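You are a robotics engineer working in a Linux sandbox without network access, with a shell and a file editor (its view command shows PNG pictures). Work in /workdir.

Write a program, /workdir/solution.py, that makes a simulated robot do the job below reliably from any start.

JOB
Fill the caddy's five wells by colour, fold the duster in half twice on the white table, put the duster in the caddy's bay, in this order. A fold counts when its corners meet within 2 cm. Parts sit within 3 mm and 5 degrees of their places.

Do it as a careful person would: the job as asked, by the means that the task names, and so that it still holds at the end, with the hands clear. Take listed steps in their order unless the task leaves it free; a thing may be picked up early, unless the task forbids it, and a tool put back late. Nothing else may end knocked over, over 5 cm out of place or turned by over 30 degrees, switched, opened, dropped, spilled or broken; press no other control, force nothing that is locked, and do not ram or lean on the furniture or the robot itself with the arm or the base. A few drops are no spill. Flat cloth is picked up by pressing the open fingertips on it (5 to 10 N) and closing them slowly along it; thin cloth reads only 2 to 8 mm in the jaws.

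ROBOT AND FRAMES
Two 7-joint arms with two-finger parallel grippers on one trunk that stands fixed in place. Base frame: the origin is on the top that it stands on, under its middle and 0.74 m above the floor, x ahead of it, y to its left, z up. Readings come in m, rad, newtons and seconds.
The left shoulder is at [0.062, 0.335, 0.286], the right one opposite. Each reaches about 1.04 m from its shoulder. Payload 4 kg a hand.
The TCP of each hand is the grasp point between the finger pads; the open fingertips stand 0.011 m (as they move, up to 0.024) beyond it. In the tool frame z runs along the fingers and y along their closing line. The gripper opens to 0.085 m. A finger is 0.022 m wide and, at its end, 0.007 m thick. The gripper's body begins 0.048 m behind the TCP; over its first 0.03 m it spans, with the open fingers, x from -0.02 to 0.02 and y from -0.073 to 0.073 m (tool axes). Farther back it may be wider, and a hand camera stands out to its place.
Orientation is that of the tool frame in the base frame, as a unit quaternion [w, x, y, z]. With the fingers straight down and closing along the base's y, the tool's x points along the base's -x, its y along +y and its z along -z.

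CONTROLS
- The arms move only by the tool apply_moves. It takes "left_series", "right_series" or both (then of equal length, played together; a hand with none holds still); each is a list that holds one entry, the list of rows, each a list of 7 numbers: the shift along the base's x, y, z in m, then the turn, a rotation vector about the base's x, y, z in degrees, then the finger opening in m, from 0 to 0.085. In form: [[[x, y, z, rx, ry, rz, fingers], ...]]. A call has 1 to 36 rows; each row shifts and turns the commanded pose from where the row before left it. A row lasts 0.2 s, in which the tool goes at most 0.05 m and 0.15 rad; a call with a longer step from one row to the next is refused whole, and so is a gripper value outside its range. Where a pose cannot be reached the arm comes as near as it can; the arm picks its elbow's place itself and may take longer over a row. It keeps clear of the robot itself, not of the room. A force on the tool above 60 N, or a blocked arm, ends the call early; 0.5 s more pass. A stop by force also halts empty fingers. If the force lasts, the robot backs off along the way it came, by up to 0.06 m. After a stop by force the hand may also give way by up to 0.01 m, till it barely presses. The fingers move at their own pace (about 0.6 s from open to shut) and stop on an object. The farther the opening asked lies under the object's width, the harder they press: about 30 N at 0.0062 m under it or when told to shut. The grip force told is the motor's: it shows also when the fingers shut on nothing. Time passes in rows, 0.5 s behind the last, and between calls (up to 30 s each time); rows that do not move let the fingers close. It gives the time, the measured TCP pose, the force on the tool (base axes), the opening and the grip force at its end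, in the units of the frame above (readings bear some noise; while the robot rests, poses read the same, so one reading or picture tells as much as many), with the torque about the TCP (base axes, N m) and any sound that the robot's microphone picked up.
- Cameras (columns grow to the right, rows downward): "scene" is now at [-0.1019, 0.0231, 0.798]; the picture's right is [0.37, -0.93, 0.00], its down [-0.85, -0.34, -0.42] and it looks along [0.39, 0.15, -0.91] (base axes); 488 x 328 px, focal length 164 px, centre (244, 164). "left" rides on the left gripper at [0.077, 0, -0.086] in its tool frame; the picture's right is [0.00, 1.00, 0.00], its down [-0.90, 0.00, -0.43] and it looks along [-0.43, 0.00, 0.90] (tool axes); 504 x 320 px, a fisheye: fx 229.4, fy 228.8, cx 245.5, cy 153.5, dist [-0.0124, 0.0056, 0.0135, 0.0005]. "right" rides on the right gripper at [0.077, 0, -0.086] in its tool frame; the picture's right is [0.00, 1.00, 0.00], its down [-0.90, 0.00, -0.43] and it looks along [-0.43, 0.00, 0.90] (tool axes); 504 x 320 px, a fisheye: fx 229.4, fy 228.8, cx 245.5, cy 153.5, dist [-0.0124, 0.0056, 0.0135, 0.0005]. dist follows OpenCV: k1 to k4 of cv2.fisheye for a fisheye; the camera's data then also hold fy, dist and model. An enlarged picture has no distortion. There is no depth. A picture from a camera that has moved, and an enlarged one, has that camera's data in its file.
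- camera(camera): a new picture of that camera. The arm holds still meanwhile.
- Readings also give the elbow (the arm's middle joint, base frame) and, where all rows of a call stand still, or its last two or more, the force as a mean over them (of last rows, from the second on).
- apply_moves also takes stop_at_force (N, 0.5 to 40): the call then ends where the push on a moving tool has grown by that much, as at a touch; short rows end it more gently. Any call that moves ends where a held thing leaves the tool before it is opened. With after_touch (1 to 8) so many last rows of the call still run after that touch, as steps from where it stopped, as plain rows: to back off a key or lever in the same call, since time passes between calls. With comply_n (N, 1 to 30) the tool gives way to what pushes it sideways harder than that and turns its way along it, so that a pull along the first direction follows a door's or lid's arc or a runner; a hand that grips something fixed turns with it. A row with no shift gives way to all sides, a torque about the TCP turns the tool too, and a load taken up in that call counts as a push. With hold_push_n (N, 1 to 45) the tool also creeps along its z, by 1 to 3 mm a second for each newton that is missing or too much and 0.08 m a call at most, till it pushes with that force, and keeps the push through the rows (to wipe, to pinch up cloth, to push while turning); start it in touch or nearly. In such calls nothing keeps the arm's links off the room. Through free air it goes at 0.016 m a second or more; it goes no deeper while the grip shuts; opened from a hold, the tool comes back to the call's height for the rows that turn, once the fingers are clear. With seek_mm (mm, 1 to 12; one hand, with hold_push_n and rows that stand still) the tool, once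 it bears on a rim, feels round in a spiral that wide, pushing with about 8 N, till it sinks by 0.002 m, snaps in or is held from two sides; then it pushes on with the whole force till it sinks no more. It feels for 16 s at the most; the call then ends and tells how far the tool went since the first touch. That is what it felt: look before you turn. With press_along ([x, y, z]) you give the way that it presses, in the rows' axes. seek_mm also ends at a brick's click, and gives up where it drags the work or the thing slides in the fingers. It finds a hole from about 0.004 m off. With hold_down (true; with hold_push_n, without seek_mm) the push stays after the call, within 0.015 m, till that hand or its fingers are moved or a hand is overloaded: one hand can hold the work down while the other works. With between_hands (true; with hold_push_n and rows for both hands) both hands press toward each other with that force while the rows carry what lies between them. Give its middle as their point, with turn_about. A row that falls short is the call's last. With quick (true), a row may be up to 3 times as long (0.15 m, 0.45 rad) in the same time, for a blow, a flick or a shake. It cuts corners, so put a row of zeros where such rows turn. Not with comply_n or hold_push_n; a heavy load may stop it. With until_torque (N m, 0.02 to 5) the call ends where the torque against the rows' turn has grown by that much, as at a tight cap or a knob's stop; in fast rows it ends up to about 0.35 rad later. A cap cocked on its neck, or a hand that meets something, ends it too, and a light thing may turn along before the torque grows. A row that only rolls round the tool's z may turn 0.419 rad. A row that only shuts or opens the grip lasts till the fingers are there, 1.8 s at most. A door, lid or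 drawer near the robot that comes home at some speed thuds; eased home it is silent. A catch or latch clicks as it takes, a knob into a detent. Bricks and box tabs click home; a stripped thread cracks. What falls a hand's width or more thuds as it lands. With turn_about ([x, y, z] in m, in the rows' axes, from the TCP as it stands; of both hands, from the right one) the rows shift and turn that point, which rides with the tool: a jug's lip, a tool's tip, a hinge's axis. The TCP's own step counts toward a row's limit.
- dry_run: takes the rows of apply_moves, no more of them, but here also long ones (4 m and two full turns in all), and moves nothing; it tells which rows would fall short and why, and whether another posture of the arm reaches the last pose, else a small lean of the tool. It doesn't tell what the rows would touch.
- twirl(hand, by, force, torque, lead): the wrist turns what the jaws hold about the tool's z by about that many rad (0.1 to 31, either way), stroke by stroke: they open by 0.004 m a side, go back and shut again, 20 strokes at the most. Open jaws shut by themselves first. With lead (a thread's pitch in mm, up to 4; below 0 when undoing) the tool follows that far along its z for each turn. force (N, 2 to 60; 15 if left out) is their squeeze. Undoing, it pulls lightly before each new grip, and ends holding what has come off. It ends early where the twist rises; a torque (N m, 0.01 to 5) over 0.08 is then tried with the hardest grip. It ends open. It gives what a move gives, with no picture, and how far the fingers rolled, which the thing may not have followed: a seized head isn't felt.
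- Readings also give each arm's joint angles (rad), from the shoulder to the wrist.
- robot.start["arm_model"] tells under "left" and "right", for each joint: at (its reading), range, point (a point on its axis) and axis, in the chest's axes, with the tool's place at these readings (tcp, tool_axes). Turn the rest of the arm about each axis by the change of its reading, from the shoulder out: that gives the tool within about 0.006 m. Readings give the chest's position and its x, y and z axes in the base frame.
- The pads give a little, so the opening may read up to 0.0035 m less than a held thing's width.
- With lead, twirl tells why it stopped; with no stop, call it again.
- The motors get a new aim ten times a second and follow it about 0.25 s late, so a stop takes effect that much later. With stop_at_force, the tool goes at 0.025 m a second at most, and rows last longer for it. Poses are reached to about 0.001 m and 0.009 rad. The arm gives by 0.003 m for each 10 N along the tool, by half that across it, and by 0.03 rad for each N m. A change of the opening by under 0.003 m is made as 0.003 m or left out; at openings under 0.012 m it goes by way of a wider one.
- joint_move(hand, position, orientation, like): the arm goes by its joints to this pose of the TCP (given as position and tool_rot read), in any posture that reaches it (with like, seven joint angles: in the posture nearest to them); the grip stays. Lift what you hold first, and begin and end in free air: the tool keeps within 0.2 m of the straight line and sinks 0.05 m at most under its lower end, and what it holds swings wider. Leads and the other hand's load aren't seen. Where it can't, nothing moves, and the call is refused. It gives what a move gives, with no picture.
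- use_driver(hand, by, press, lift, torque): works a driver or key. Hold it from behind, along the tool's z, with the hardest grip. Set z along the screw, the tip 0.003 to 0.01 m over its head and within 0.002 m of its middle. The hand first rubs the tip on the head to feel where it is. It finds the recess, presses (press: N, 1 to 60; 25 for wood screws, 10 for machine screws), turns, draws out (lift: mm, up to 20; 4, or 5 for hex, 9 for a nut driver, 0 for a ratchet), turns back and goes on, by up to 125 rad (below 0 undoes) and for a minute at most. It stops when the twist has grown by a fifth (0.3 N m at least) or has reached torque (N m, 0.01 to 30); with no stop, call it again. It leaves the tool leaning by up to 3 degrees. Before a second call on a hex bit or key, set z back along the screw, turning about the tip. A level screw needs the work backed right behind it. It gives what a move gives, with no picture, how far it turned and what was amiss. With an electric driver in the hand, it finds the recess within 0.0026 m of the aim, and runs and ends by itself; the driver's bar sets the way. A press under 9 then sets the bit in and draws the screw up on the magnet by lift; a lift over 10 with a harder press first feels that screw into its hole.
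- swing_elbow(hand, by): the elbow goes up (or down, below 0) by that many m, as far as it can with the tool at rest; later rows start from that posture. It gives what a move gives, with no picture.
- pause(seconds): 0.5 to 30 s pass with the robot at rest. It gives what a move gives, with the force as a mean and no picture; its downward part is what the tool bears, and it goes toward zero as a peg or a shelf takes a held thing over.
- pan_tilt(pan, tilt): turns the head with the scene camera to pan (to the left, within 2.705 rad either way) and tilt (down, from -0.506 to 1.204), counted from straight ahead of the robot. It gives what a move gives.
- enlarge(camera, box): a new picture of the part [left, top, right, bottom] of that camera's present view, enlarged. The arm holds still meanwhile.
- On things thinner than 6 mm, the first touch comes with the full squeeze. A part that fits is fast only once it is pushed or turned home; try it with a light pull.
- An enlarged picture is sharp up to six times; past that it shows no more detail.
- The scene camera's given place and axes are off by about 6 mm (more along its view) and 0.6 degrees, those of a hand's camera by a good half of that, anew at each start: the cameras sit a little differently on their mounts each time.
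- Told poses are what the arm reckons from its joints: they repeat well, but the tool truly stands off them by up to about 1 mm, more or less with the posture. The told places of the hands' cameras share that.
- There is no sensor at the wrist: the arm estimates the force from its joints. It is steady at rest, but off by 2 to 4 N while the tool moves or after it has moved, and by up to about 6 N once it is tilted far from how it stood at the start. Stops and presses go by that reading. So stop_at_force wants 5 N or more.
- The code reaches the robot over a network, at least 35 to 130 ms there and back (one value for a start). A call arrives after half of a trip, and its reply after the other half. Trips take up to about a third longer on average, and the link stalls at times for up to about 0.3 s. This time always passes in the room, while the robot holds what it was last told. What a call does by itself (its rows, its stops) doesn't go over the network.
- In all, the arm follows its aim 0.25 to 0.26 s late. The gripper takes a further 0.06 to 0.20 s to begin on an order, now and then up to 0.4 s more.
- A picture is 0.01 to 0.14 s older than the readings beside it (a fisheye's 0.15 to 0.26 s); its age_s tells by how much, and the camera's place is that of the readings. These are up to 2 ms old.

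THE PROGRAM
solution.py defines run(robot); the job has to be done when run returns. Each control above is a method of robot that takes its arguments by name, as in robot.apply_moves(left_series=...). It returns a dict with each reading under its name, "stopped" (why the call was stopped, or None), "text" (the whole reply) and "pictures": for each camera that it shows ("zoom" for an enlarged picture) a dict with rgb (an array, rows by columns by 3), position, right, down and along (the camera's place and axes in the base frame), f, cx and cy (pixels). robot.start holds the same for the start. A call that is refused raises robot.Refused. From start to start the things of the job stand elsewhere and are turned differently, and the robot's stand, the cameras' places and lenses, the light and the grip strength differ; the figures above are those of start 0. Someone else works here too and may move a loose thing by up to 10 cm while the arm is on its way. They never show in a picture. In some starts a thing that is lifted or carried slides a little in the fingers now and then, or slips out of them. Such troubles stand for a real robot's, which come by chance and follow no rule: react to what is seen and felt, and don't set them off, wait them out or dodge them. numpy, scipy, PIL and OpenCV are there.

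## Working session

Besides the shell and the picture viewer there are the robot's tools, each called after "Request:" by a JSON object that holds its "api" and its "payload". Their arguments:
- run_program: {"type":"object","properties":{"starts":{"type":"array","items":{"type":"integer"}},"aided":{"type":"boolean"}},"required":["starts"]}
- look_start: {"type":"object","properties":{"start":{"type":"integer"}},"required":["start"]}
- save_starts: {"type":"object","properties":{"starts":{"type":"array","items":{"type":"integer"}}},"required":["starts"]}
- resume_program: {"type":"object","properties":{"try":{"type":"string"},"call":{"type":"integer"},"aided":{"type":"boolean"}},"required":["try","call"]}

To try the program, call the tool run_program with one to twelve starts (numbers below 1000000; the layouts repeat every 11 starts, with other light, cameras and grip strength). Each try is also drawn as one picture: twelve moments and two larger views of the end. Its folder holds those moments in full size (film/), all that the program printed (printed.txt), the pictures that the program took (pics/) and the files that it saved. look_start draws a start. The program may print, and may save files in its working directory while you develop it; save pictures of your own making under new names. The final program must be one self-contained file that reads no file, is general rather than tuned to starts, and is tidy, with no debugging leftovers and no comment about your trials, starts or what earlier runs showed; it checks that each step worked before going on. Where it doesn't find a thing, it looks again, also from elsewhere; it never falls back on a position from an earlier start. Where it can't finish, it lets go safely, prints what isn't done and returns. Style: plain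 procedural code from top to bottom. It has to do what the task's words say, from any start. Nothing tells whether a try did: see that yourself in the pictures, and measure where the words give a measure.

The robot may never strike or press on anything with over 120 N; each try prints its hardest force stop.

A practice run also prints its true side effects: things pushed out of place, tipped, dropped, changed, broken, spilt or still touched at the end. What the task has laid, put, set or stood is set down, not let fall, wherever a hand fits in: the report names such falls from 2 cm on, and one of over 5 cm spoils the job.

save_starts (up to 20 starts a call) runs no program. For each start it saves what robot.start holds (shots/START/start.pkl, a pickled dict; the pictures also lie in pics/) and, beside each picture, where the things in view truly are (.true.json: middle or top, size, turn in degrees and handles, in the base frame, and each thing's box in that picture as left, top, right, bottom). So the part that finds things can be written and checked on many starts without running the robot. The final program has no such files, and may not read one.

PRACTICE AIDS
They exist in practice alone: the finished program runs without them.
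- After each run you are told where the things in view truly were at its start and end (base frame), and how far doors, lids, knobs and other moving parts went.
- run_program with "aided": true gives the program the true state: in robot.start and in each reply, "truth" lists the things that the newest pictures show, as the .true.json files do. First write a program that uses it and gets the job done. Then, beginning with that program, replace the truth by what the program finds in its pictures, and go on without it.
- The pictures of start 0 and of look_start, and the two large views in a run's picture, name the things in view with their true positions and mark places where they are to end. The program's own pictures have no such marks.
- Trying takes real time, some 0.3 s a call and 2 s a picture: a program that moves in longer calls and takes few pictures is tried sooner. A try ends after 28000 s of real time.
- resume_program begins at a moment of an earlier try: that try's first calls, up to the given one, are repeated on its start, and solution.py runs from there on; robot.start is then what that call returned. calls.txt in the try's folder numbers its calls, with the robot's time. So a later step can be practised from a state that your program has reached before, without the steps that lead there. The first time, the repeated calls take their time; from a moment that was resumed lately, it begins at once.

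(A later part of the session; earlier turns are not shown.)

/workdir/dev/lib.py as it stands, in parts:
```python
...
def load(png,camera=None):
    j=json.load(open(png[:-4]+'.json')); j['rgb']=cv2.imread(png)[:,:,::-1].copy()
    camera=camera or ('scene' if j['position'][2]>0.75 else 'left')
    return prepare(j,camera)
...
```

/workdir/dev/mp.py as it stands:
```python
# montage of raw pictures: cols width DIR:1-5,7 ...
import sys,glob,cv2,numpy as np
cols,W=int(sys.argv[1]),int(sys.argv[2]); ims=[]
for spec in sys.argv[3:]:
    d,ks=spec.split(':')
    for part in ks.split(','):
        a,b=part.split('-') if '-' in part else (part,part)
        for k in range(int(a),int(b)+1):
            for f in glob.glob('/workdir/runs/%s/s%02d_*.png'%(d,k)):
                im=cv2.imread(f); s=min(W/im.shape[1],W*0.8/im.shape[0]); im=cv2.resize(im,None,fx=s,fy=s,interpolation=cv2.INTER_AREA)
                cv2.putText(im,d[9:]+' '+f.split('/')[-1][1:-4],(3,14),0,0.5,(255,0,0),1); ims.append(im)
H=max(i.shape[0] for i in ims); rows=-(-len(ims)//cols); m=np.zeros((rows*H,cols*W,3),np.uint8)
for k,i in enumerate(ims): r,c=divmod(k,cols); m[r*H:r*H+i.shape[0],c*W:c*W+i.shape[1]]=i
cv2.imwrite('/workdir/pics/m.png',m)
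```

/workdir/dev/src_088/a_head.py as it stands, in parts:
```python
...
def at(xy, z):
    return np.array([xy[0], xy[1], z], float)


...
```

```bash
cd /workdir; cat src/h_cloth.py
```

```text
# ---------------------------------------------------------------- pinching and laying cloth

# Ways of laying hanging cloth. stops: how far before their end the hands pass, and how high. The cloth
# ends from behind to ahead of the hands and half to either side. With inland, it first hangs over the
# table's edge and the hands end that far from it. With swing, it is then drawn round by that angle.
KITE = dict(stops=((-0.37, 0.44), (-0.35, 0.4), (0, 0.05)), behind=0.38, ahead=0.03, half=0.07, overhang=-0.06, ease=45)
SHEET = dict(stops=((-0.317, 0.337), (-0.312, 0.307), (-0.265, 0.27), (-0.16, 0.165), (-0.06, 0.072), (0, 0.046)),
             behind=0.272, ahead=0.038, half=0.155, overhang=0.1, ease=30)
FLAPPING = dict(SHEET, stops=((-0.325, 0.385), (-0.322, 0.335), (-0.26, 0.28)) + SHEET["stops"][3:], behind=0.294, ahead=0.04, ease=40)
OVER_EDGE = dict(SHEET, stops=((-0.355, 0.36), (-0.355, 0.19), (-0.275, 0.17), (-0.17, 0.1), (-0.09, 0.065), (0, 0.046)),
                 ease=50, inland=0.297)
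STRIP = dict(stops=((-0.2, 0.2), (-0.19, 0.175), (-0.13, 0.145), (-0.07, 0.1), (-0.03, 0.05), (0, 0.032)),
             behind=0.15, ahead=0.01, half=0.155, overhang=0.05, ease=15)
STRIP_OVER_EDGE = dict(STRIP, stops=((-0.22, 0.2), (-0.22, 0.1), (-0.16, 0.075), (-0.08, 0.05), (0, 0.032)), inland=0.185, ease=50)
STRIP_SWUNG = dict(STRIP_OVER_EDGE, swing=90)
EASINGS = np.array(sorted(itertools.product(range(-50, 51, 10), repeat=2), key=lambda tilt: np.hypot(*tilt)))
RIDGE = 0.0016  # the least that the jaws read on a ridge of cloth
PINCH = 0.042  # the opening from which one layer is pinched
INSET = 0.012  # how far inside a corner's tip the outer finger is set
TIPS = 0.0225  # how far the half-shut fingertips stand beyond the TCP


def fingertips(pose):
    return pose[..., :2] + TIPS * axes_of(pose)[..., :2, 2]


def eased(hand, pose, most, count):
    """So many of the poses that the arm can take by tilting about the fingertips, the least tilted first.

    On the table the jaws stay level.
    """
    tilts = EASINGS[(np.hypot(*EASINGS.T) <= most) & ((EASINGS[:, 1] == 0) | (pose[2] > 0.045))]
    poses = np.tile(pose, (len(tilts), 1))
    poses[:, 4:6] += tilts
    poses[:, :2] += fingertips(pose) - fingertips(poses)
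    poses = poses[posture(hand, poses)[2] > 0.04][:count]
    return poses[(gap_to_robot(hand, poses) > 0.012) & (gap_to_table(poses) > 0.01)] if len(poses) else poses


def passable(paths, things):
    """Whether the hands can follow the paths, clear of things and of each other."""
    return (all(fits(hand, poses, things, 0.0, 0.005) for hand, poses in paths.items())
            and (len(paths) < 2 or gap_between(paths).min() > 0.005))


def pinch_poses(hand, spot, closing, opening, slack=0, leans=(0,)):
    """The poses in which the hand can pinch at spot, closing along that heading or slack beside it."""
    poses, things = [], obstacles(duster=False)
    for turn, off, lean in itertools.product((90, -90), sorted({-slack, 0, slack}), leans):
        pose = make_pose(spot, 0.025, closing + turn + off, lean, opening=opening)
        for pose in eased(hand, wound(hand, changed(pose, spot - fingertips(pose))), 0 if lean else 20, 5)[:1]:
            if fits(hand, np.array([pose, changed(pose, z=0.1)]), things, 0.0):
                poses.append(pose)
    return poses


def pinch_choices(*pinches, slack=0, leans=(0,)):
    """All ways in which the hands can make the pinches (spot, closing, opening), one each."""
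    choices = []
    for hands in itertools.permutations(HANDS, len(pinches)):
        poses = [pinch_poses(hand, *pinch, slack, leans) for hand, pinch in zip(hands, pinches)]
        choices += [dict(zip(hands, choice)) for choice in itertools.product(*poses)]
    return [grips for grips in choices
            if len(grips) < 2 or min(gap_between(grips).min(), gap_to_crossing(grips["left"][:3], grips["right"][:3])) > 0.015]


def jaw_line(pose, closing):
    """The way along which the jaws close, taken in the sense of the heading closing."""
    way = toward(pose[3] + 90)
    return way * np.sign(way @ toward(closing))


def carried(grips, place, turn, ease):
    """The grips moved as one, their middle to place, and turned; None if they can't get there.

    The hands tilt by up to ease where they need that to reach or to keep clear of each other.
    """
    middle = np.mean([pose[:3] for pose in grips.values()], axis=0)
    poses, strain = {}, {}
    for hand, pose in grips.items():
        new = changed(pose, (0, 0, 0, turn), opening=0.0)
        new[:3] = place + at(turned((pose[:3] - middle)[:2], turn), pose[2] - middle[2])
        poses[hand] = eased(hand, new, ease, 12 * len(grips))
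        strain[hand] = np.sum((poses[hand] - new)[:, 4:6] ** 2, axis=1)
        if not len(poses[hand]):
            return None
    least = {hand: poses[hand][0] for hand in grips}
    if len(grips) < 2 or gap_between(least).min() > 0.012:
        return least
    cost = np.where(gaps_crosswise(poses) > 0.012, strain["left"][:, None] + strain["right"], np.inf)
    best = np.unravel_index(np.argmin(cost), cost.shape)
    return {hand: poses[hand][best[HANDS.index(hand)]] for hand in grips} if np.isfinite(cost[best]) else None


def spanned(grips, span):
    """The grips of both hands, moved apart until their fingertips are span from each other."""
    apart = fingertips(grips["left"]) - fingertips(grips["right"])
    shift = (unit(apart) * span - apart) / 2
    return {"left": changed(grips["left"], shift), "right": changed(grips["right"], -shift)}


def places_to_lay(lay, way):
    """Where the hands may end so that the cloth lies on the open table, and what each place costs."""
    things = obstacles(duster=False)
    things = np.vstack([robot_feet() + [0, 0, 0.012], things[:, :3] + np.outer(things[:, 3] > 0.1, [0, 0, 0.03])])[:, None]
    middles = np.array(list(itertools.product(np.arange(0.15, 0.5, 0.012), np.arange(-0.24, 0.25, 0.03))))
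    ends = middles + way * (lay["behind"] - lay["ahead"]) / 2
    if "inland" in lay:
        brink, inland = S["edges"][0]
        ends = brink + lay["inland"] * way + np.outer(np.arange(-0.12, 0.121, 0.015), left_of(way))
        middles = ends - way * (lay["behind"] - lay["ahead"]) / 2
    along, across = (things[..., :2] - ends) @ way, np.abs((things[..., :2] - ends) @ left_of(way))
    good = np.full(len(ends), "inland" not in lay or way @ toward(inland) > 0.99)
    for behind, gap, overhang in ((lay["behind"], 0.02, -0.016), (-lay["stops"][0][0], 0.0, lay["overhang"])):
        beyond = np.maximum(np.maximum(-behind - along, along - lay["ahead"]), 0)
        good &= (np.hypot(beyond, np.maximum(across - lay["half"], 0)) - things[..., 2]).min(0) > gap
        good &= ends[:, 0] + max(way[0] * lay["ahead"], -way[0] * behind) + lay["half"] * abs(way[1]) < S["edge"] + overhang
    return ends[good], np.linalg.norm(middles[good] - [min(S["edge"] - 0.175, 0.4), 0], axis=1)


def course_of(lay, end, way):
    """The places by which the hands' middle passes, each with how far the cloth is swung about the hand farthest ahead."""
    side = np.sign(left_of(way)[0])
    pivot = end + 0.14 * side * left_of(way)
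    return ([(at(end + back * way, z), 0) for back, z in lay["stops"]]
            + [(at(pivot + turned(end - pivot, swing), lay["stops"][-1][1]), swing) for swing in side * np.arange(15, lay.get("swing", 0) + 1, 15)])


def room_to_let_go(poses):
    """Whether the hands can open and draw aside in the poses without coming near the leaflet."""
    return gap_to_things(np.array([changed(pose, opening=0.07) for pose in poses.values()]), S["tall"][S["tall"][:, 3] < 0.5]) > 0.045


def plan_lay(choices, leads, lay, liked):
    """Picks grips among the choices and the stops by which they lay the cloth on the table, or None.

    leads are the headings, as the cloth is held now, that may go first; liked(grips) are the best to lay along.
    """
    options = []
    for direction in range(-180, 180, 15):
        ends, costs = places_to_lay(lay, toward(direction))
        for grips, lead in itertools.product(choices, leads):
            turn = wrap(direction - lead)
            winding = max(abs(pose[3] - bearing(hand, pose)) + 2 * abs(pose[4]) for hand, pose in grips.items())
            cost = 0.0004 * abs(turn) + 0.0002 * winding + 0.002 * np.abs(wrap(direction - np.array(liked(grips)))).min()
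            options += [(cost + extra, grips, turn, toward(direction), end) for end, extra in zip(ends, costs)]
    things, top, failures = obstacles(duster=False), lay["stops"][0][1], collections.Counter()
    for cost, grips, turn, way, end in sorted(options, key=lambda option: option[0]):
        if failures[id(grips), turn] > 15 or sum(failures.values()) > 1200:
            continue
        stops, course = [], course_of(lay, end, way)
        for place, swing in course[::-1]:
            stops.insert(0, carried(grips, place, turn + swing, lay["ease"]))
            if stops[0] is None:
                break
        else:
            middle = np.mean([pose[:3] for pose in grips.values()], axis=0)
            heights = [top] if np.linalg.norm(middle[:2] - bay_frame()[0]) < 0.15 else [min(top, 0.3), top / 2]
            lifts = (carried(grips, at(middle, max(middle[2], z)), 0, lay["ease"]) for z in heights)
            stops.insert(0, next((lift for lift in lifts if lift), None))
            if stops[0] is not None and room_to_let_go(stops[-1]) and passable(together(grips, stops, 0.05), things):
                trace("plan", cost, turn, way.round(2), end, {hand: pose[3:6] for hand, pose in grips.items()})
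                return {"grips": grips, "stops": stops, "way": turned(way, course[-1][1]), "turn": turn + course[-1][1], "cost": cost}
        failures[id(grips), turn] += 1
    trace("no plan", len(choices), len(options))
    return None


def holding(*hands):
    return all(S["aim"][hand][6] == 0 and width(hand) > 0.0006 for hand in hands)


def hover(grips):
    """Brings the hands over the poses; tells whether they got there."""
    goals = {hand: changed(pose, z=0.085) for hand, pose in grips.items()}
    return travel_together({hand: goal for hand, goal in goals.items() if np.abs(goal - S["aim"][hand]).max() > 0.001}, 0.1, obstacles(duster=False))


def touch(grips, seen, sweeps=None):
    """Sets the fingertips on the cloth in the poses, if it still lies as seen; tells whether they stand there.

    With sweeps, the hands come down aslant, from that far before their places.
    """
    park(*(hand for hand in HANDS if hand not in grips))
    before = {hand: changed(pose, -sweeps[hand]) for hand, pose in grips.items()} if sweeps else grips
    if not hover(before) or seen and not unmoved(seen):
        return False
    if sweeps:
        move_together({hand: changed(pose, z=0.05) for hand, pose in before.items()},
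                      {hand: changed(pose, 0.2 * sweeps[hand], z=0.033) for hand, pose in before.items()},
                      {hand: changed(pose, z=0.029) for hand, pose in grips.items()}, step=0.008)
    come_down(grips)
    return True


def come_down(grips):
    move_together({hand: changed(pose, z=min(0.045, S["aim"][hand][2])) for hand, pose in grips.items()})
    for hand in grips:
        move(hand, changed(S["aim"][hand], z=0.005), step=0.004, stop_at_force=5)


def shut_on_cloth(grips, push, drifts=None):
    """Shuts the pressed fingers slowly along the cloth while the hands drift."""
    starts, opening = dict(S["aim"]), max(pose[6] for pose in grips.values())
    shares = [1, *np.arange(opening, 0.009, -0.0063) / opening, 0]
    for _ in range(2):
        play({hand: np.array([changed(starts[hand], drifts[hand] * (1 - share) if drifts else (), S["aim"][hand][2], pose[6] * share)
                              for share in shares]) for hand, pose in grips.items()}, hold_push_n=push, press_along=[0, 0, -1])
        if not S["now"]["stopped"]:
            break
        shares = np.linspace(min(1, max(width(hand) for hand in grips) / opening), 0, 4)
    rest()
    trace("pinched", [(hand, round(float(measured(hand)[2]), 4), width(hand)) for hand in grips], push)


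def pinch(grips, seen, push, drifts=None, sweeps=None):
    """Pinches the cloth in the poses, if it still lies as seen; tells whether the jaws hold it. Empty jaws try harder."""
    if not touch(grips, seen, sweeps):
        return False
    empty = grips
    for tries in range(3):
        if tries:
            move_together({hand: changed(S["aim"][hand], z=0.036, opening=0.012) for hand in empty},
                          {hand: changed(pose, z=0.05) for hand, pose in empty.items()})
            come_down(empty)
        shut_on_cloth(empty, push + 4 * tries, drifts)
        empty = {hand: pose for hand, pose in grips.items() if width(hand) < RIDGE}
        if not empty:
            break
    return holding(*grips)


def spread_fingers(shifts, opening, push):
    """Opens the pressed fingers on the cloth while the hands shift, and lifts them off."""
    starts, shares = dict(S["aim"]), np.append([0] * 5, np.linspace(0, 1, 17))
    for _ in range(3):
        play({hand: np.array([changed(starts[hand], share * shift, S["aim"][hand][2], max(starts[hand][6], share * opening)) for share in shares])
              for hand, shift in shifts.items()}, hold_push_n=push, press_along=[0, 0, -1])
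        if not S["now"]["stopped"] or any(width(hand) > starts[hand][6] + 0.015 for hand in shifts):
            break
    move_together({hand: changed(S["aim"][hand], z=0.08) for hand in shifts})


def unpinch(outs, opening, back=0.0):
    """Sets pinches down, backing off by that much, and spreads them flat: the finger on the side of out draws away."""
    move_together({hand: changed(S["aim"][hand], -back * out, z=0.032) for hand, out in outs.items()}, step=0.005)
    spread_fingers({hand: (opening / 2 + back) * out for hand, out in outs.items()}, opening, 9)


def effort(grips):
    return sum(np.abs(pose - S["aim"][hand])[:6] @ [300, 300, 0, 1, 3, 3] for hand, pose in grips.items())


def stroke(seen, corners, inset, turn, shift):
    """Opens pressed fingers at corners, turned off their diagonals, while the hands go outward by shift to inset from the tips.

    Tells whether the hands could get at the corners.
    """
    spots = [(corner["tip"] + inset * corner["inward"], heading(corner["inward"]) + turn, 0.08) for corner in corners]
    choices = pinch_choices(*spots, slack=20) or pinch_choices(*spots, slack=20, leans=(-20, 20))
    if not choices:
        return False
    ends = min(choices, key=effort)
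    shifts = {hand: -shift * corner["inward"] for hand, corner in zip(ends, corners)}
    trace("iron", [corner["tip"] for corner in corners], inset)
    if not touch({hand: changed(pose, -shifts[hand], opening=0.004) for hand, pose in ends.items()}, seen):
        return False
    spread_fingers(shifts, 0.08, 10)
    return True


def iron(seen, corners):
    """Smooths out what pinches have left in corners, along each diagonal and then across it; tells whether the hands could get at them."""
    along = stroke(seen, corners, 0.03, 0, 0.036)
    if along:
        stroke(None, corners, 0.036, 90, 0.0)
    return along


def uncurl(seen, corners, opening=0.032):
    """Takes the curl out of corners: each is pinched along its diagonal and spread flat again.

    Tells whether the hands could get at the corners.
    """
    inset = 0.27 * opening
    spots = [(corner["tip"] + (inset + opening / 2) * corner["inward"], heading(corner["inward"]), opening) for corner in corners]
    choices = pinch_choices(*spots) or pinch_choices(*spots, slack=20)
    if not choices:
        return False
    grips = min(choices, key=effort)
    inward = {hand: jaw_line(pose, spot[1]) for (hand, pose), spot in zip(grips.items(), spots)}
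    trace("uncurl", inset, [corner["tip"] for corner in corners])
    if not touch(grips, seen, {hand: -0.025 * way for hand, way in inward.items()}):
        return False
    shut_on_cloth(grips, 7, {hand: opening / 2 * way for hand, way in inward.items()})
    spread_fingers({hand: -(opening / 2 + 0.0065) * way for hand, way in inward.items()}, opening + 0.013, 7)
    return True


def stretch(seen, corners, by):
    """Draws the cloth between two corners taut: the hands press on them and move apart. Tells whether they could get at them."""
    spots = [(corner["tip"] + 0.035 * corner["inward"], heading(corner["inward"]) + 90, 0.02) for corner in corners]
    choices = pinch_choices(*spots, slack=20) or pinch_choices(*spots, slack=60)
    if not choices:
        return False
    grips, way = min(choices, key=effort), unit(corners[0]["tip"] - corners[1]["tip"])
    trace("stretch", by, [corner["tip"] for corner in corners])
    if touch(grips, seen):
        spread_fingers({hand: sign * by / 2 * way for hand, sign in zip(grips, (1, -1))}, 0.02, 6)
    return True


def treat(seen, corners, treatment, *how):
    """Treats two of the corners at once, or else one; tells whether the hands could get at any."""
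    return any(treatment(seen, list(some), *how) for count in (2, 1) for some in itertools.combinations(corners, count))


def room_round(corners):
    """The gap between the folded duster and what stands on the table."""
    things = np.vstack([robot_feet(), obstacles(duster=False)[:, :3] + [0, 0, 0.005]])
    return min((to_segment(things[:, :2], a, b) - things[:, 2]).min() for a, b in zip(corners, np.roll(corners, 1, axis=0)))


def way_to_slide(corners, place, turn):
    """The hand, and its first and last pose, that can slide the folded duster straight to place and turn it; or None."""
    middle, things = corners.mean(0), obstacles(duster=False)
    if any(room_round(moved(corners, place, turn, share)) < min(0.004, room_round(corners)) for share in np.arange(1, 0, -0.06)):
        return None
    hands = sorted(HANDS, key=lambda hand: abs(np.linalg.norm(S["shoulder"][hand][:2] - (place + middle) / 2) - 0.42))
    for lean, off, hand in itertools.product((0, 20, -20, 30, -30), (0, 45, -45, 90, -90), hands):
        yaw = heading((place + middle) / 2 - S["shoulder"][hand][:2]) + off
        start, end = (make_pose(spot, 0.02, yaw + share * turn, lean, opening=0.07) for spot, share in ((middle, -0.5), (place, 0.5)))
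        start, end = changed(start, middle - fingertips(start)), changed(end, place - fingertips(end))
        if fits(hand, np.vstack([start, line(start, end)]), things, 0.05, 0.02):
            return hand, start, end
    return None


def plan_slide(corners, goals, suits):
    """The next slide, with its place, toward the best of the goals (place, turn, extra cost) at which the corners suit; or None.

    Where the straight way is barred, it leads to a place from which the way is open.
    """
    def cost(goal):
        return np.linalg.norm(goal[0] - middle) + 0.001 * abs(goal[1]) + goal[2] - 5 * min(room_round(moved(corners, *goal[:2])), 0.03)

    middle = corners.mean(0)
    good = (goal for goal in sorted(goals, key=cost) if room_round(moved(corners, *goal[:2])) > 0.004 and suits(moved(corners, *goal[:2])))
    good, again = itertools.tee(itertools.islice(good, 12))
    for place, turn, _ in good:
        way = way_to_slide(corners, place, turn)
        if way:
            return *way, place
    for place, turn, _ in itertools.islice(again, 2):
        stages = [(stage, turn, 2 * np.linalg.norm(stage - place) ** 2) for stage in square((0.21, 0), 0.18, 0.02).reshape(-1, 2)]
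        for stage, _, _ in sorted(stages, key=lambda stage: cost(stage) + np.linalg.norm(stage[0] - place)):
            way = way_to_slide(moved(corners, stage, turn), place, 0) and way_to_slide(corners, stage, turn)
            if way:
                return *way, stage
    return None


def slide(seen, corners, hand, start, end, place):
    """Slides the folded duster under pressed fingers; gives where its corners then ought to be."""
    trace("slide", hand, start, end, place)
    if not touch({hand: start}, seen):
        return corners
    start = S["aim"][hand]
    play({hand: np.vstack([start, line(start, changed(end, z=start[2]), 0.012, 5.5)])}, hold_push_n=5, press_along=[0, 0, -1])
    move(hand, changed(S["aim"][hand], z=0.09))
    return moved(corners, place, S["aim"][hand][3] - start[3])


def follow(plan):
    """Lifts the cloth and lays it by the plan; tells whether it is still held at the end."""
    for stops, step in ((plan["stops"][:2], 0.025), (plan["stops"][2:], 0.018)):
        for _ in range(2):
            arrived = move_together(*stops, step=step)
            hindered = S["now"]["stopped"] and "left the tool" not in S["now"]["stopped"]
            rest()
            trace("laid", arrived, [width(hand) for hand in plan["grips"]], [(S["aim"][hand] - stops[-1][hand]).round(3) for hand in plan["grips"]] if not arrived else "")
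            glance("laid")
            if hindered or not holding(*plan["grips"]):
                return False
            if arrived:
                break
            stops = stops[-1:]
    S["laid by"] = [pose[:2] for pose in plan["stops"][-1].values()]
    return all(np.abs(S["aim"][hand] - pose)[:3].max() < 0.03 for hand, pose in plan["stops"][-1].items())


def let_go(*hands, opening=0.022):
    """Opens the jaws, draws the fingers off the cloth and lifts the hands."""
    play({hand: np.array([changed(S["aim"][hand], opening=max(opening, S["aim"][hand][6]))] * 3) for hand in hands})
    off = {hand: changed(S["aim"][hand], -0.045 * axes_of(S["aim"][hand])[:, 2]) for hand in hands}
    move_together(off, {hand: changed(pose, (0, 0, 0.03)) for hand, pose in off.items()})


def kite_headings(grips):
    return [90 if "left" in grips else -90]


def put_down():
    """Gets the duster out of the hands, laid on the table, and the arms out of the way."""
    busy = [hand for hand in HANDS if S["aim"][hand][6] == 0 or S["aim"][hand][2] < 0.07]
    if busy:
        rest()
    held = sorted((hand for hand in busy if holding(hand)), key=lambda hand: S["aim"][hand][0])
    for hand in busy:
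        if hand not in held[:1] and S["aim"][hand][2] < 0.35:
            let_go(hand)
        elif hand not in held[:1]:
            grip(hand, 0.03)
    if held:
        hand = held[0]
        if S["aim"][hand][2] > 0.07:
            park(other(hand))
            plan = plan_lay([{hand: S["aim"][hand]}], range(0, 360, 45), KITE, kite_headings)
            if plan is None or not follow(plan):
                move(hand, changed(S["aim"][hand], z=0.06), stop_at_force=10)
        let_go(hand)
    park(*HANDS)
```

```bash
cd /workdir; python3 dev/mp.py 3 488 088_start96:22-24,31-33; ls
```

```text
__pycache__
build.sh
dev
pics
runs
shots
solution.py
src
start0
```

View /workdir/pics/m.png

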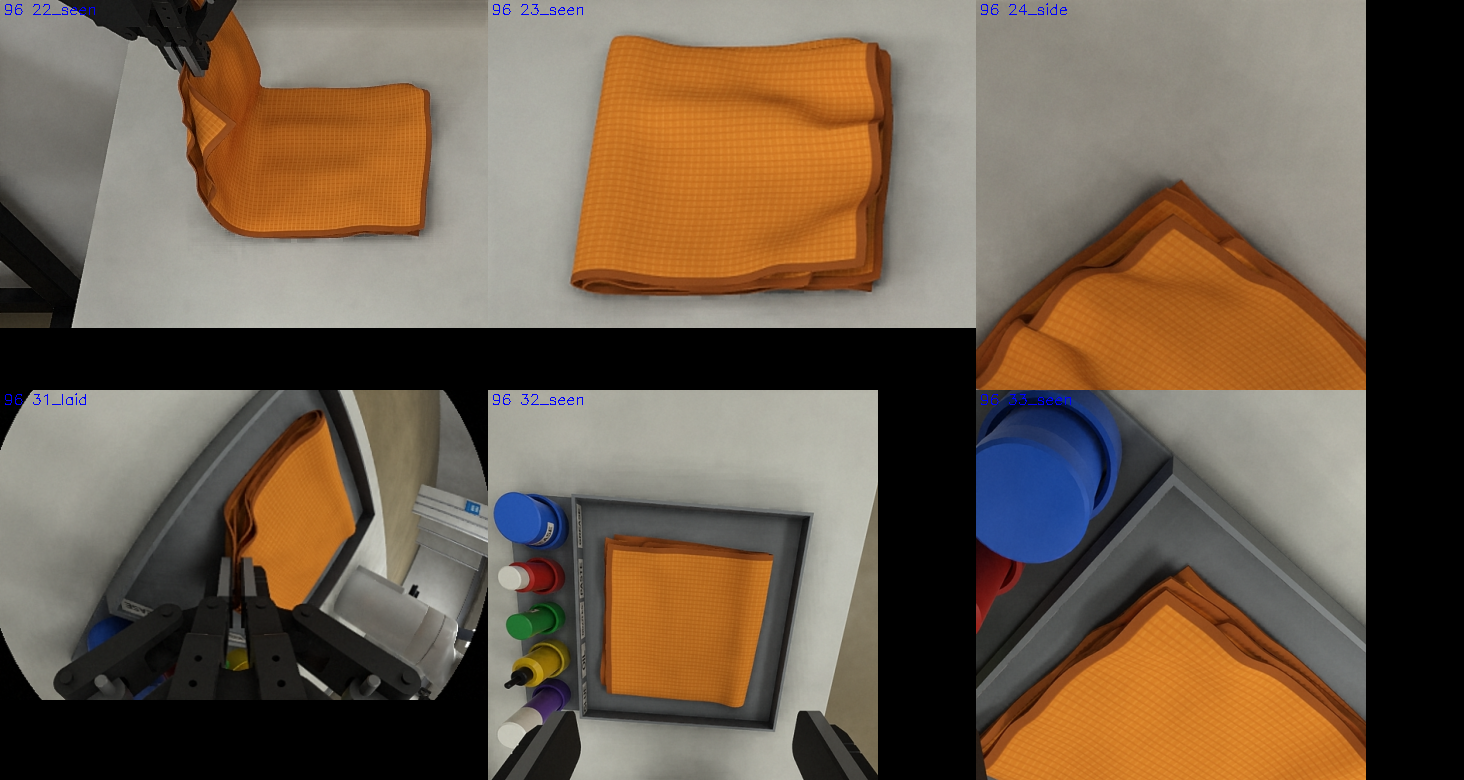

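```bash
cd /workdir; ls runs | tail -14; grep -n "taken\|fold\|gap\|TRUE" runs/088_start96/log.txt | tail -40 | cut -c1-220; echo; grep -h "taken 0" runs/08[3-8]*/log.txt | awk '{print $4}' | sort | tr '\n' ' '
```

```text
086_start74
087_start74
088_start101
088_start88
088_start89
088_start90
088_start91
088_start92
088_start93
088_start94
088_start95
088_start96
088_start97
088_start98
128:[253 381s] TRUE 3 seen [[326, 197, 3], [456, 141, 1], [365, 432, 1], [220, 379, 3]] 0.57 dist [142, 154, 211, 238, 305, 335]
145:[290 460s] TRUE 4 seen [[264, -173, 11], [555, -162, 4], [533, 146, 4], [229, 124, 3]] 0.93 dist [291, 299, 305, 309, 417, 434]
151:[303 487s] TRUE 5 seen [[247, -175, 14], [560, -163, 3], [537, 143, 4], [234, 125, 3]] 0.98 dist [300, 304, 307, 313, 430, 435]
156:[315 508s] TRUE 6 seen [[248, -181, 13], [560, -163, 3], [537, 143, 4], [232, 129, 3]] 0.98 dist [305, 307, 311, 313, 434, 439]
161:[320 518s] TRUE 7 side [[248, -181, 13], [560, -163, 3], [537, 143, 4], [232, 129, 3]] 0.98 dist [305, 307, 311, 313, 434, 439]
163:[320 518s] TRUE 8 side [[248, -181, 13], [560, -163, 3], [537, 143, 4], [232, 129, 3]] 0.98 dist [305, 307, 311, 313, 434, 439]
165:[320 518s] TRUE 9 side [[248, -181, 13], [560, -163, 3], [537, 143, 4], [232, 129, 3]] 0.98 dist [305, 307, 311, 313, 434, 439]
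167:[320 518s] TRUE 10 side [[248, -181, 13], [560, -163, 3], [537, 143, 4], [232, 129, 3]] 0.98 dist [305, 307, 311, 313, 434, 439]
172:[336 548s] TRUE 11 seen [[248, -190, 8], [558, -164, 3], [537, 142, 4], [228, 122, 3]] 0.98 dist [307, 310, 311, 313, 437, 440]
177:[341 557s] TRUE 12 side [[248, -190, 8], [558, -164, 3], [537, 142, 4], [228, 122, 3]] 0.98 dist [307, 310, 311, 313, 437, 440]
179:[341 557s] TRUE 13 side [[248, -190, 8], [558, -164, 3], [537, 142, 4], [228, 122, 3]] 0.98 dist [307, 310, 311, 313, 437, 440]
181:[341 557s] TRUE 14 side [[248, -190, 8], [558, -164, 3], [537, 142, 4], [228, 122, 3]] 0.98 dist [307, 310, 311, 313, 437, 440]
183:[341 557s] TRUE 15 side [[248, -190, 8], [558, -164, 3], [537, 142, 4], [228, 122, 3]] 0.98 dist [307, 310, 311, 313, 437, 440]
185:[341 557s] fold 1
192:[360 610s] TRUE 16 seen [[350, -35, 11], [348, -29, 1], [358, 285, 1], [351, 280, 7]] 0.51 dist [10, 12, 309, 314, 315, 320]
195:[364 614s] TRUE 17 side [[350, -35, 11], [348, -29, 1], [358, 285, 1], [351, 280, 7]] 0.51 dist [10, 12, 309, 314, 315, 320]
197:[364 614s] gap 0.0104 left 180 [0.3508 0.2843] [ 0.6888 -0.725 ]
198:[368 624s] TRUE 18 side [[350, -35, 11], [348, -29, 1], [358, 285, 1], [351, 280, 7]] 0.51 dist [10, 12, 309, 314, 315, 320]
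200:[368 624s] gap 0.0074 left 180 [ 0.3471 -0.033 ] [0.7113 0.7029]
204:[380 642s] TRUE 19 seen [[352, 152, 11], [350, 159, 1], [356, 465, -10], [349, 465, 4]] 0.52 dist [12, 16, 306, 306, 313, 314]
208:[386 650s] TRUE 20 under [[352, 152, 11], [350, 159, 1], [356, 470, -3], [350, 465, 4]] 0.52 dist [10, 12, 306, 311, 313, 318]
209:[388 654s] taken 0.0028
210:[389 654s] TRUE 21 taken [[352, 153, 11], [350, 159, 1], [356, 473, 3], [348, 467, 10]] 0.52 dist [12, 12, 308, 314, 314, 320]
211:[389 654s] fold 2
213:[391 659s] TRUE 22 seen [[352, 157, 11], [350, 163, 1], [356, 310, 156], [372, 280, 132]] 0.28 dist [12, 42, 174, 177, 211, 214]
215:[400 675s] TRUE 23 seen [[353, 157, 11], [350, 162, 1], [355, 163, 18], [380, 186, 4]] 0.27 dist [9, 12, 18, 37, 39, 40]
218:[404 684s] TRUE 24 side [[353, 157, 11], [350, 162, 1], [355, 163, 18], [380, 186, 4]] 0.27 dist [9, 12, 18, 37, 39, 40]
220:[404 684s] gap 0.0195 left 180 [0.3489 0.1587] [0.6915 0.7223]
221:[408 691s] TRUE 25 seen [[353, 157, 11], [350, 162, 1], [355, 163, 18], [380, 186, 4]] 0.27 dist [9, 12, 18, 37, 39, 40]
227:[421 722s] TRUE 26 seen [[4, -146, 11], [6, -141, 1], [10, -142, 18], [45, -145, 4]] 0.27 dist [10, 11, 17, 38, 39, 42]
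233:[433 744s] TRUE 27 seen [[-120, -187, 5], [-114, -181, -9], [-114, -183, 15], [-79, -186, 5]] 0.26 dist [12, 16, 24, 37, 38, 41]
237:[439 756s] TRUE 28 under [[-118, -188, 15], [-114, -181, 9], [-113, -182, 17], [-79, -186, 4]] 0.26 dist [8, 8, 10, 36, 37, 41]
238:[441 760s] taken 0.0081
239:[442 760s] TRUE 29 taken [[-121, -187, 14], [-116, -181, 9], [-119, -181, 16], [-84, -184, 2]] 0.27 dist [7, 8, 9, 33, 38, 39]
240:[442 760s] fold 3 55 0
241:[443 760s] TRUE 30 seen [[-121, -187, 14], [-116, -181, 9], [-119, -181, 16], [-84, -184, 2]] 0.27 dist [7, 8, 9, 33, 38, 39]
246:[451 783s] TRUE 31 laid [[144, -631, 44], [136, -636, 38], [142, -632, 44], [128, -618, 14]] 0.26 dist [2, 9, 11, 31, 36, 36]
248:[457 791s] TRUE 32 seen [[156, -651, 16], [150, -654, 5], [154, -645, 16], [127, -619, 7]] 0.26 dist [6, 13, 15, 39, 42, 44]
251:[461 795s] TRUE 33 seen [[156, -651, 16], [150, -654, 5], [154, -645, 16], [127, -619, 7]] 0.26 dist [6, 13, 15, 39, 42, 44]
253:[461 795s] gap 0.0165 right 180 [ 0.1568 -0.6542] [-0.6735  0.7392]

0.0023 0.0023 0.0023 0.0024 0.0024 0.0024 0.0025 0.0026 0.0027 0.0027 0.0027 0.0027 0.0028 0.0028 0.0028 0.0028 0.0028 0.0029 0.0029 0.0029 0.0029 0.0029 0.0029 0.0029 0.003 0.0031 0.0031 0.0031 0.0032 0.0032 0.0032 0.0032 0.0032 0.0032 0.0032 0.0032 0.0032 0.0033 0.0034 0.0036 0.0037 0.0043 0.0045 0.0048 0.0048 0.0048 0.0048 0.0049 0.0049 0.0053 0.0053 0.0056 0.0057 0.0059 0.0064 0.0064 0.0065 0.0068 0.0068 0.0071 0.0072 0.0072 0.0072 0.0073 0.0076 0.0076 0.0077 0.0081 0.0081 
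```

```bash
cd /workdir; python3 dev/mp.py 3 488 088_start90:25-30; grep -n "taken\|fold\|gap\|TRUE\|bay\|bite\|caddy" runs/088_start90/log.txt | sed -n '/TRUE 22 /,/TRUE 32 /p' | cut -c1-220;  grep -h "bite\|in bay\|over the bay" runs/088*/log.txt | cut -c1-200
```

```text
229:[421 727s] TRUE 22 seen [[-14, -137, 1], [-9, -135, 3], [-15, -148, 4], [-11, -144, 7]] 0.26 dist [6, 6, 10, 10, 11, 14]
235:[433 751s] TRUE 23 seen [[-111, -180, -1], [-107, -179, 1], [-113, -191, 3], [-109, -187, 6]] 0.26 dist [5, 6, 10, 10, 12, 14]
239:[439 764s] TRUE 24 under [[-110, -180, 8], [-106, -179, 8], [-112, -191, 10], [-108, -187, 11]] 0.26 dist [4, 6, 8, 9, 11, 14]
240:[441 768s] taken 0.0056
241:[442 768s] TRUE 25 taken [[-110, -180, 12], [-107, -178, 11], [-113, -191, 15], [-110, -187, 16]] 0.26 dist [4, 5, 8, 11, 12, 15]
242:[442 768s] fold 3 55 0
243:[443 768s] TRUE 26 seen [[-110, -180, 12], [-107, -178, 11], [-113, -191, 15], [-110, -187, 16]] 0.26 dist [4, 5, 8, 11, 12, 15]
245:[443 768s] bite 0.0273
246:[448 786s] over the bay [ 0.7079 -0.7063] 0.0041 [   0.1391   -0.6408    0.0467 -134.936    -0.      -35.        0.    ]
247:[449 786s] caddy stays 0.7876
248:[451 791s] TRUE 27 laid [[126, -650, 38], [125, -647, 35], [138, -641, 42], [136, -639, 40]] 0.25 dist [3, 4, 14, 15, 16, 16]
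249:[456 797s] caddy stays 0.7637
250:[457 797s] TRUE 28 seen [[142, -660, 28], [141, -655, 28], [157, -648, 27], [149, -646, 28]] 0.26 dist [5, 8, 12, 16, 17, 19]
252:[457 797s] in bay 1.0 [ 0.0027 -0.0022]
253:[461 802s] TRUE 29 seen [[142, -660, 28], [141, -655, 28], [157, -648, 27], [149, -646, 28]] 0.26 dist [5, 8, 12, 16, 17, 19]
255:[461 802s] gap inf right 180 [ 0.1598 -0.6591] [-0.702   0.7122]
256:[465 806s] caddy stays 0.7663
257:[466 806s] TRUE 30 seen [[142, -660, 28], [141, -655, 28], [157, -648, 27], [149, -646, 28]] 0.26 dist [5, 8, 12, 16, 17, 19]
264:[486 854s] TRUE 31 seen [[344, -52, 27], [341, -39, 5], [300, 53, 2], [279, -1, 17]] 0.29 dist [26, 60, 74, 83, 101, 117]
272:[505 898s] TRUE 32 seen [[319, -66, 1], [321, 26, 1], [254, 228, 1], [288, 233, 8]] 0.4 dist [35, 92, 210, 213, 301, 301]
[510 914s] bite 0.0261
[515 932s] over the bay [ 0.7122 -0.7019] 0.0037 [   0.1405   -0.6382    0.0467 -134.5828    0.      -35.        0.    ]
[524 944s] in bay 1.0 [-0.0019  0.003 ]
[539 964s] in bay 1.0 [ 0.0211 -0.0158]
[764 1197s] bite 0.027
[768 1213s] over the bay [0.7389 0.6738] 0.0043 [  0.3214   0.5848   0.0434 -36.9081 -10.5453 -45.993    0.    ]
[777 1226s] in bay 1.0 [-0.0023  0.0013]
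[443 768s] bite 0.0273
[448 786s] over the bay [ 0.7079 -0.7063] 0.0041 [   0.1391   -0.6408    0.0467 -134.936    -0.      -35.        0.    ]
[457 797s] in bay 1.0 [ 0.0027 -0.0022]
[917 1758s] bite 0.0327
[921 1774s] over the bay [0.7103 0.7039] 0.0041 [  0.3274   0.5857   0.0434 -34.5292 -10.5453 -45.993    0.    ]
[930 1787s] in bay 1.0 [-0.0009 -0.0056]
[458 752s] bite 0.0325
[462 768s] over the bay [0.7042 0.71  ] 0.0042 [  0.3321   0.5949   0.0434 -34.039  -10.5453 -45.993    0.    ]
[471 781s] in bay 1.0 [-0.0056  0.0003]
[443 760s] bite 0.0263
[448 778s] over the bay [ 0.7114 -0.7028] 0.004 [   0.1409   -0.6391    0.0467 -134.6537    0.      -35.        0.    ]
[457 791s] in bay 1.0 [-0.0033 -0.0039]
```

View /workdir/pics/m.png

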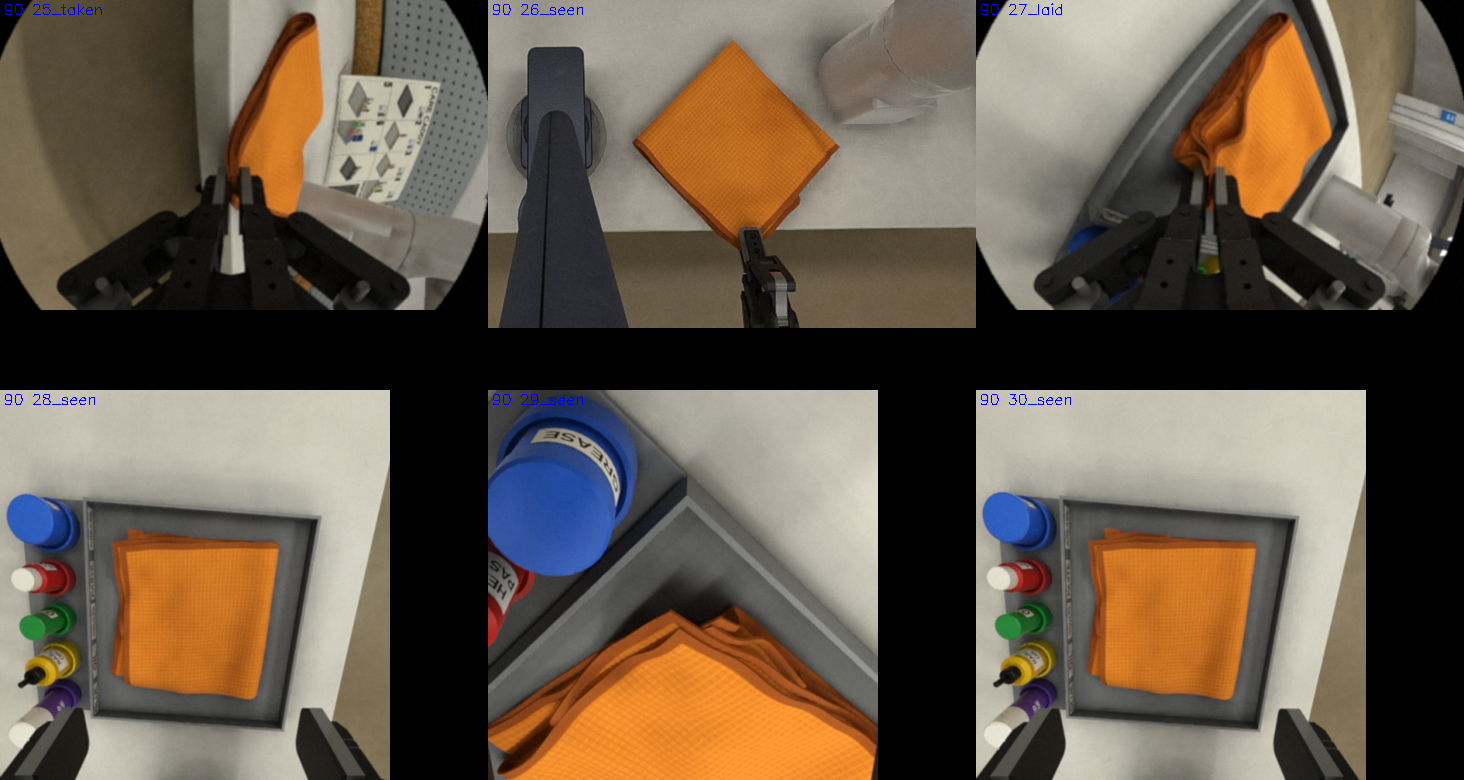

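```bash
cd /workdir; cat > dev/j3.py <<'E'
import pickle,glob,re,numpy as np,sys
for d in sorted(glob.glob('/workdir/runs/088_start*')):
    out=[]
    fs=sorted(glob.glob(d+'/at*.pkl'),key=lambda f:int(re.findall(r'at(\d+)',f)[-1]))
    for f in fs[::2]:
        S=pickle.load(open(f,'rb'))
        if all(S['aim'][h][2]>0.37 for h in ('left','right')):
            out.append('%.2f/%.2f'%(S['now']['left_joint angles'][2],S['now']['right_joint angles'][2]))
    print(d[-4:],' '.join(out))
E
timeout 100 python3 dev/j3.py; grep -h -A1 "unwind" runs/088*/log.txt | cut -c1-200 | head -20; grep -c "unwind" runs/088*/log.txt; grep -B12 -A3 "joint 1 at" runs/088_start89/log.txt | cut -c1-200 | head -60
```

```text
t101 0.38/0.16 0.40/0.46 0.52/0.61 0.32/0.54 0.52/0.87 0.47/0.77 0.55/0.52 -0.08/0.52
rt88 0.09/0.62 0.09/0.58 0.79/0.75 0.68/0.47 -0.07/0.36 0.59/0.49 0.49/0.29
rt89 0.27/0.55 0.75/0.67 0.84/-0.07 0.75/0.28 0.78/0.67 0.63/0.68 0.75/0.67 0.79/0.68 0.45/-0.09 0.47/-0.09 0.40/0.43 0.47/0.59 0.39/0.80 0.39/0.35 0.42/0.59 0.57/0.66 0.57/-0.09 0.55/0.76 0.50/0.60
rt90 0.39/0.14 0.18/0.54 0.50/0.67 0.12/0.39 -0.09/0.39 0.79/0.45 -0.08/0.56 0.42/0.40 0.64/0.59 -0.11/-0.06 0.42/0.35 0.48/0.35 0.47/0.52 0.21/0.54 0.62/0.59 0.47/0.47 0.43/0.49 0.43/0.76 0.61/0.56 0.60/0.56
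rt91 -0.04/0.52 0.14/0.17 0.76/0.53 0.75/0.58 0.80/-0.09 0.81/-0.09 0.49/0.86 0.87/0.36 0.04/0.56 0.49/0.66 0.49/-0.07 0.48/0.67 0.61/-0.08 0.77/-0.07 0.58/0.46 0.77/0.43 0.77/0.85 0.77/0.84
rt92 
rt93 0.18/0.53 0.18/0.26 0.77/0.20 0.73/0.42 0.67/0.86 0.62/-0.08 0.65/0.76 0.72/0.79 0.74/-0.08 0.56/-0.06 0.85/0.35 0.04/0.51 0.61/0.80 0.77/0.80 0.83/0.83 0.81/-0.07 -0.07/0.56 0.79/-0.09 0.51/0.34 0.57/0.39
rt94 -0.08/0.55 0.66/0.69 0.33/-0.08 0.43/0.27 0.72/0.63 0.72/0.15 0.86/0.19 -0.08/0.53 0.51/0.67 0.56/0.44 0.63/-0.08 0.47/-0.05 0.12/0.54 0.53/0.83 0.51/0.84 0.34/0.84 0.38/0.87 0.65/-0.08 0.48/-0.05 0.86/0.50
rt95 0.13/0.58 -0.06/0.60 -0.09/0.29 0.84/0.27 0.85/0.31 0.87/0.37 0.81/0.26 0.80/-0.08 0.80/0.24
rt96 0.54/0.07 0.87/0.64 0.55/0.78 0.05/0.43 0.82/0.43 0.82/0.43 0.52/0.43
rt97 -0.33/0.61 0.03/0.44 0.62/0.85 0.42/0.53 0.44/-0.08 0.43/0.66 -0.07/0.31 0.83/0.40 0.80/0.55 0.75/0.79 0.72/-0.07 -0.08/0.34 0.66/0.67 0.64/-0.08 0.34/0.78 0.56/0.79 0.59/0.83 0.28/-0.08
rt98 0.39/-0.15 0.70/0.47 0.64/0.41 0.74/-0.07 0.47/0.59 0.68/0.83 -0.08/0.57 0.70/0.55 0.71/0.43 -0.09/0.78 0.45/0.77 0.56/0.54 0.76/0.35 -0.09/0.34 0.23/0.54 -0.01/0.54 0.31/0.44 -0.11/0.42 0.27/0.21
[486 875s] unwind left [0.323, -0.391, 0.881, 1.815, 0.415, 1.449, -0.791] True [-1.094, -0.152, -0.084, 1.775, 0.042, 1.354, -0.305]
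[488 875s] TRUE 26 seen [[-17, -134, 3], [-13, -130, 4], [-20, -145, 5], [-12, -140, 12]] 0.26 dist [6, 12, 12, 12, 13, 17]
--
[547 981s] unwind right [1.33, 0.234, 2.606, 1.808, -0.122, 1.356, -0.024] True [-1.058, -0.154, -0.044, 1.777, 0.04, 1.353, -0.298]
[547 981s] END wall 1713.2348 cpu 49.0396
--
[531 748s] unwind left [0.262, -0.351, 0.867, 1.808, 0.375, 1.435, -0.735] True [-1.086, -0.159, -0.073, 1.782, 0.04, 1.347, -0.305]
[532 753s] unwind right [0.813, -0.674, 0.892, 1.813, 0.681, 1.705, -1.215] True [-1.084, -0.159, -0.07, 1.784, 0.042, 1.346, -0.302]
[534 753s] TRUE 6 seen [[133, 159, 3], [86, -112, 1], [172, -84, 5], [280, -62, 17]] 0.43 dist [91, 111, 201, 246, 266, 275]
--
[614 946s] unwind left [0.719, -0.609, 0.906, 1.81, 0.632, 1.637, -1.131] True [-1.082, -0.159, -0.066, 1.782, 0.038, 1.347, -0.298]
[616 946s] TRUE 9 seen [[69, 166, 8], [95, -133, 12], [393, -126, 4], [363, 179, 19]] 0.97 dist [294, 298, 300, 307, 411, 436]
--
[732 1147s] unwind right [0.255, -0.351, 0.867, 1.803, 0.375, 1.435, -0.738] True [-1.096, -0.154, -0.082, 1.778, 0.04, 1.349, -0.3]
[734 1147s] TRUE 28 seen [[389, -208, 1], [388, -216, 18], [394, -210, 4], [393, -212, 2]] 0.26 dist [3, 6, 6, 16, 17, 19]
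--
[318 483s] unwind right [0.25, -0.353, 0.862, 1.822, 0.377, 1.424, -0.738] True [-1.077, -0.159, -0.065, 1.784, 0.042, 1.346, -0.304]
[320 483s] TRUE 5 seen [[456, -101, 5], [371, 88, 1], [251, 79, 1], [230, -43, 8]] 0.67 dist [120, 124, 193, 207, 233, 273]
--
[531 971s] unwind right [0.489, -0.45, 0.927, 1.805, 0.496, 1.513, -0.906] True [-1.107, -0.152, -0.091, 1.775, 0.04, 1.353, -0.298]
runs/088_start101/log.txt:2
runs/088_start88/log.txt:4
runs/088_start89/log.txt:6
runs/088_start90/log.txt:5
runs/088_start91/log.txt:8
runs/088_start92/log.txt:0
runs/088_start93/log.txt:7
runs/088_start94/log.txt:11
runs/088_start95/log.txt:4
runs/088_start96/log.txt:1
runs/088_start97/log.txt:9
runs/088_start98/log.txt:7
[855 1726s] unmoved 0 11521
[863 1742s] TRUE 44 seen [[444, -512, -11], [442, -515, 10], [440, -208, 4], [437, -208, 1]] 0.49 dist [4, 21, 304, 304, 307, 307]
[863 1742s] round 1 0.5042 []
[863 1742s] refit [ 0.365  -0.3653 -1.6777] [0.0028 0.0053 0.0067] [[0.295, -0.21], [0.287, -0.522], [0.439, -0.52], [0.44, -0.21]]
[867 1748s] unmoved 0 11998
[869 1751s] TRUE 45 under [[440, -519, -5], [440, -515, 11], [440, -208, 4], [437, -208, 1]] 0.49 dist [4, 16, 307, 307, 311, 311]
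[871 1755s] taken 0.0031
[872 1755s] TRUE 46 taken [[430, -526, 2], [440, -517, 16], [441, -211, 4], [438, -211, 1]] 0.49 dist [4, 19, 306, 306, 315, 315]
[872 1755s] fold 2
[872 1755s] second right [ 0.375  -0.5081] [-0.0136 -0.9999] 55 0 55
[874 1759s] TRUE 47 seen [[426, -387, 153], [442, -371, 145], [441, -211, 4], [438, -211, 1]] 0.29 dist [4, 24, 213, 215, 231, 233]
[874 1759s] refit [ 0.3648 -0.3681 -0.5812] [0.0009 0.0027 0.005 ] [[0.296, -0.212], [0.285, -0.524], [0.437, -0.524], [0.441, -0.213]]
[875 1763s] NOTE ['right hand out of reach, approached as far as the arm can: row 13 (row 13: joint 1 at its end (1 is at the shoulder); short by 0.005 m and 0.017 rad)']
[876 1764s] plan 0.0111 0.0 [ 0. -1.] [ 0.318 -0.175] {'right': array([ -0.2545,   0.0296, -39.8782])}
[877 1768s] NOTE ['right hand out of reach, approached as far as the arm can: row 12 (row 12: joint 1, 6 at its end (1 is at the shoulder); short by 0.014 m and 0.017 rad)']
[878 1769s] laid False [0.0028] [array([  0.059,  -0.383,  -0.122,   0.156,  17.181, -34.451,   0.   ])]
```

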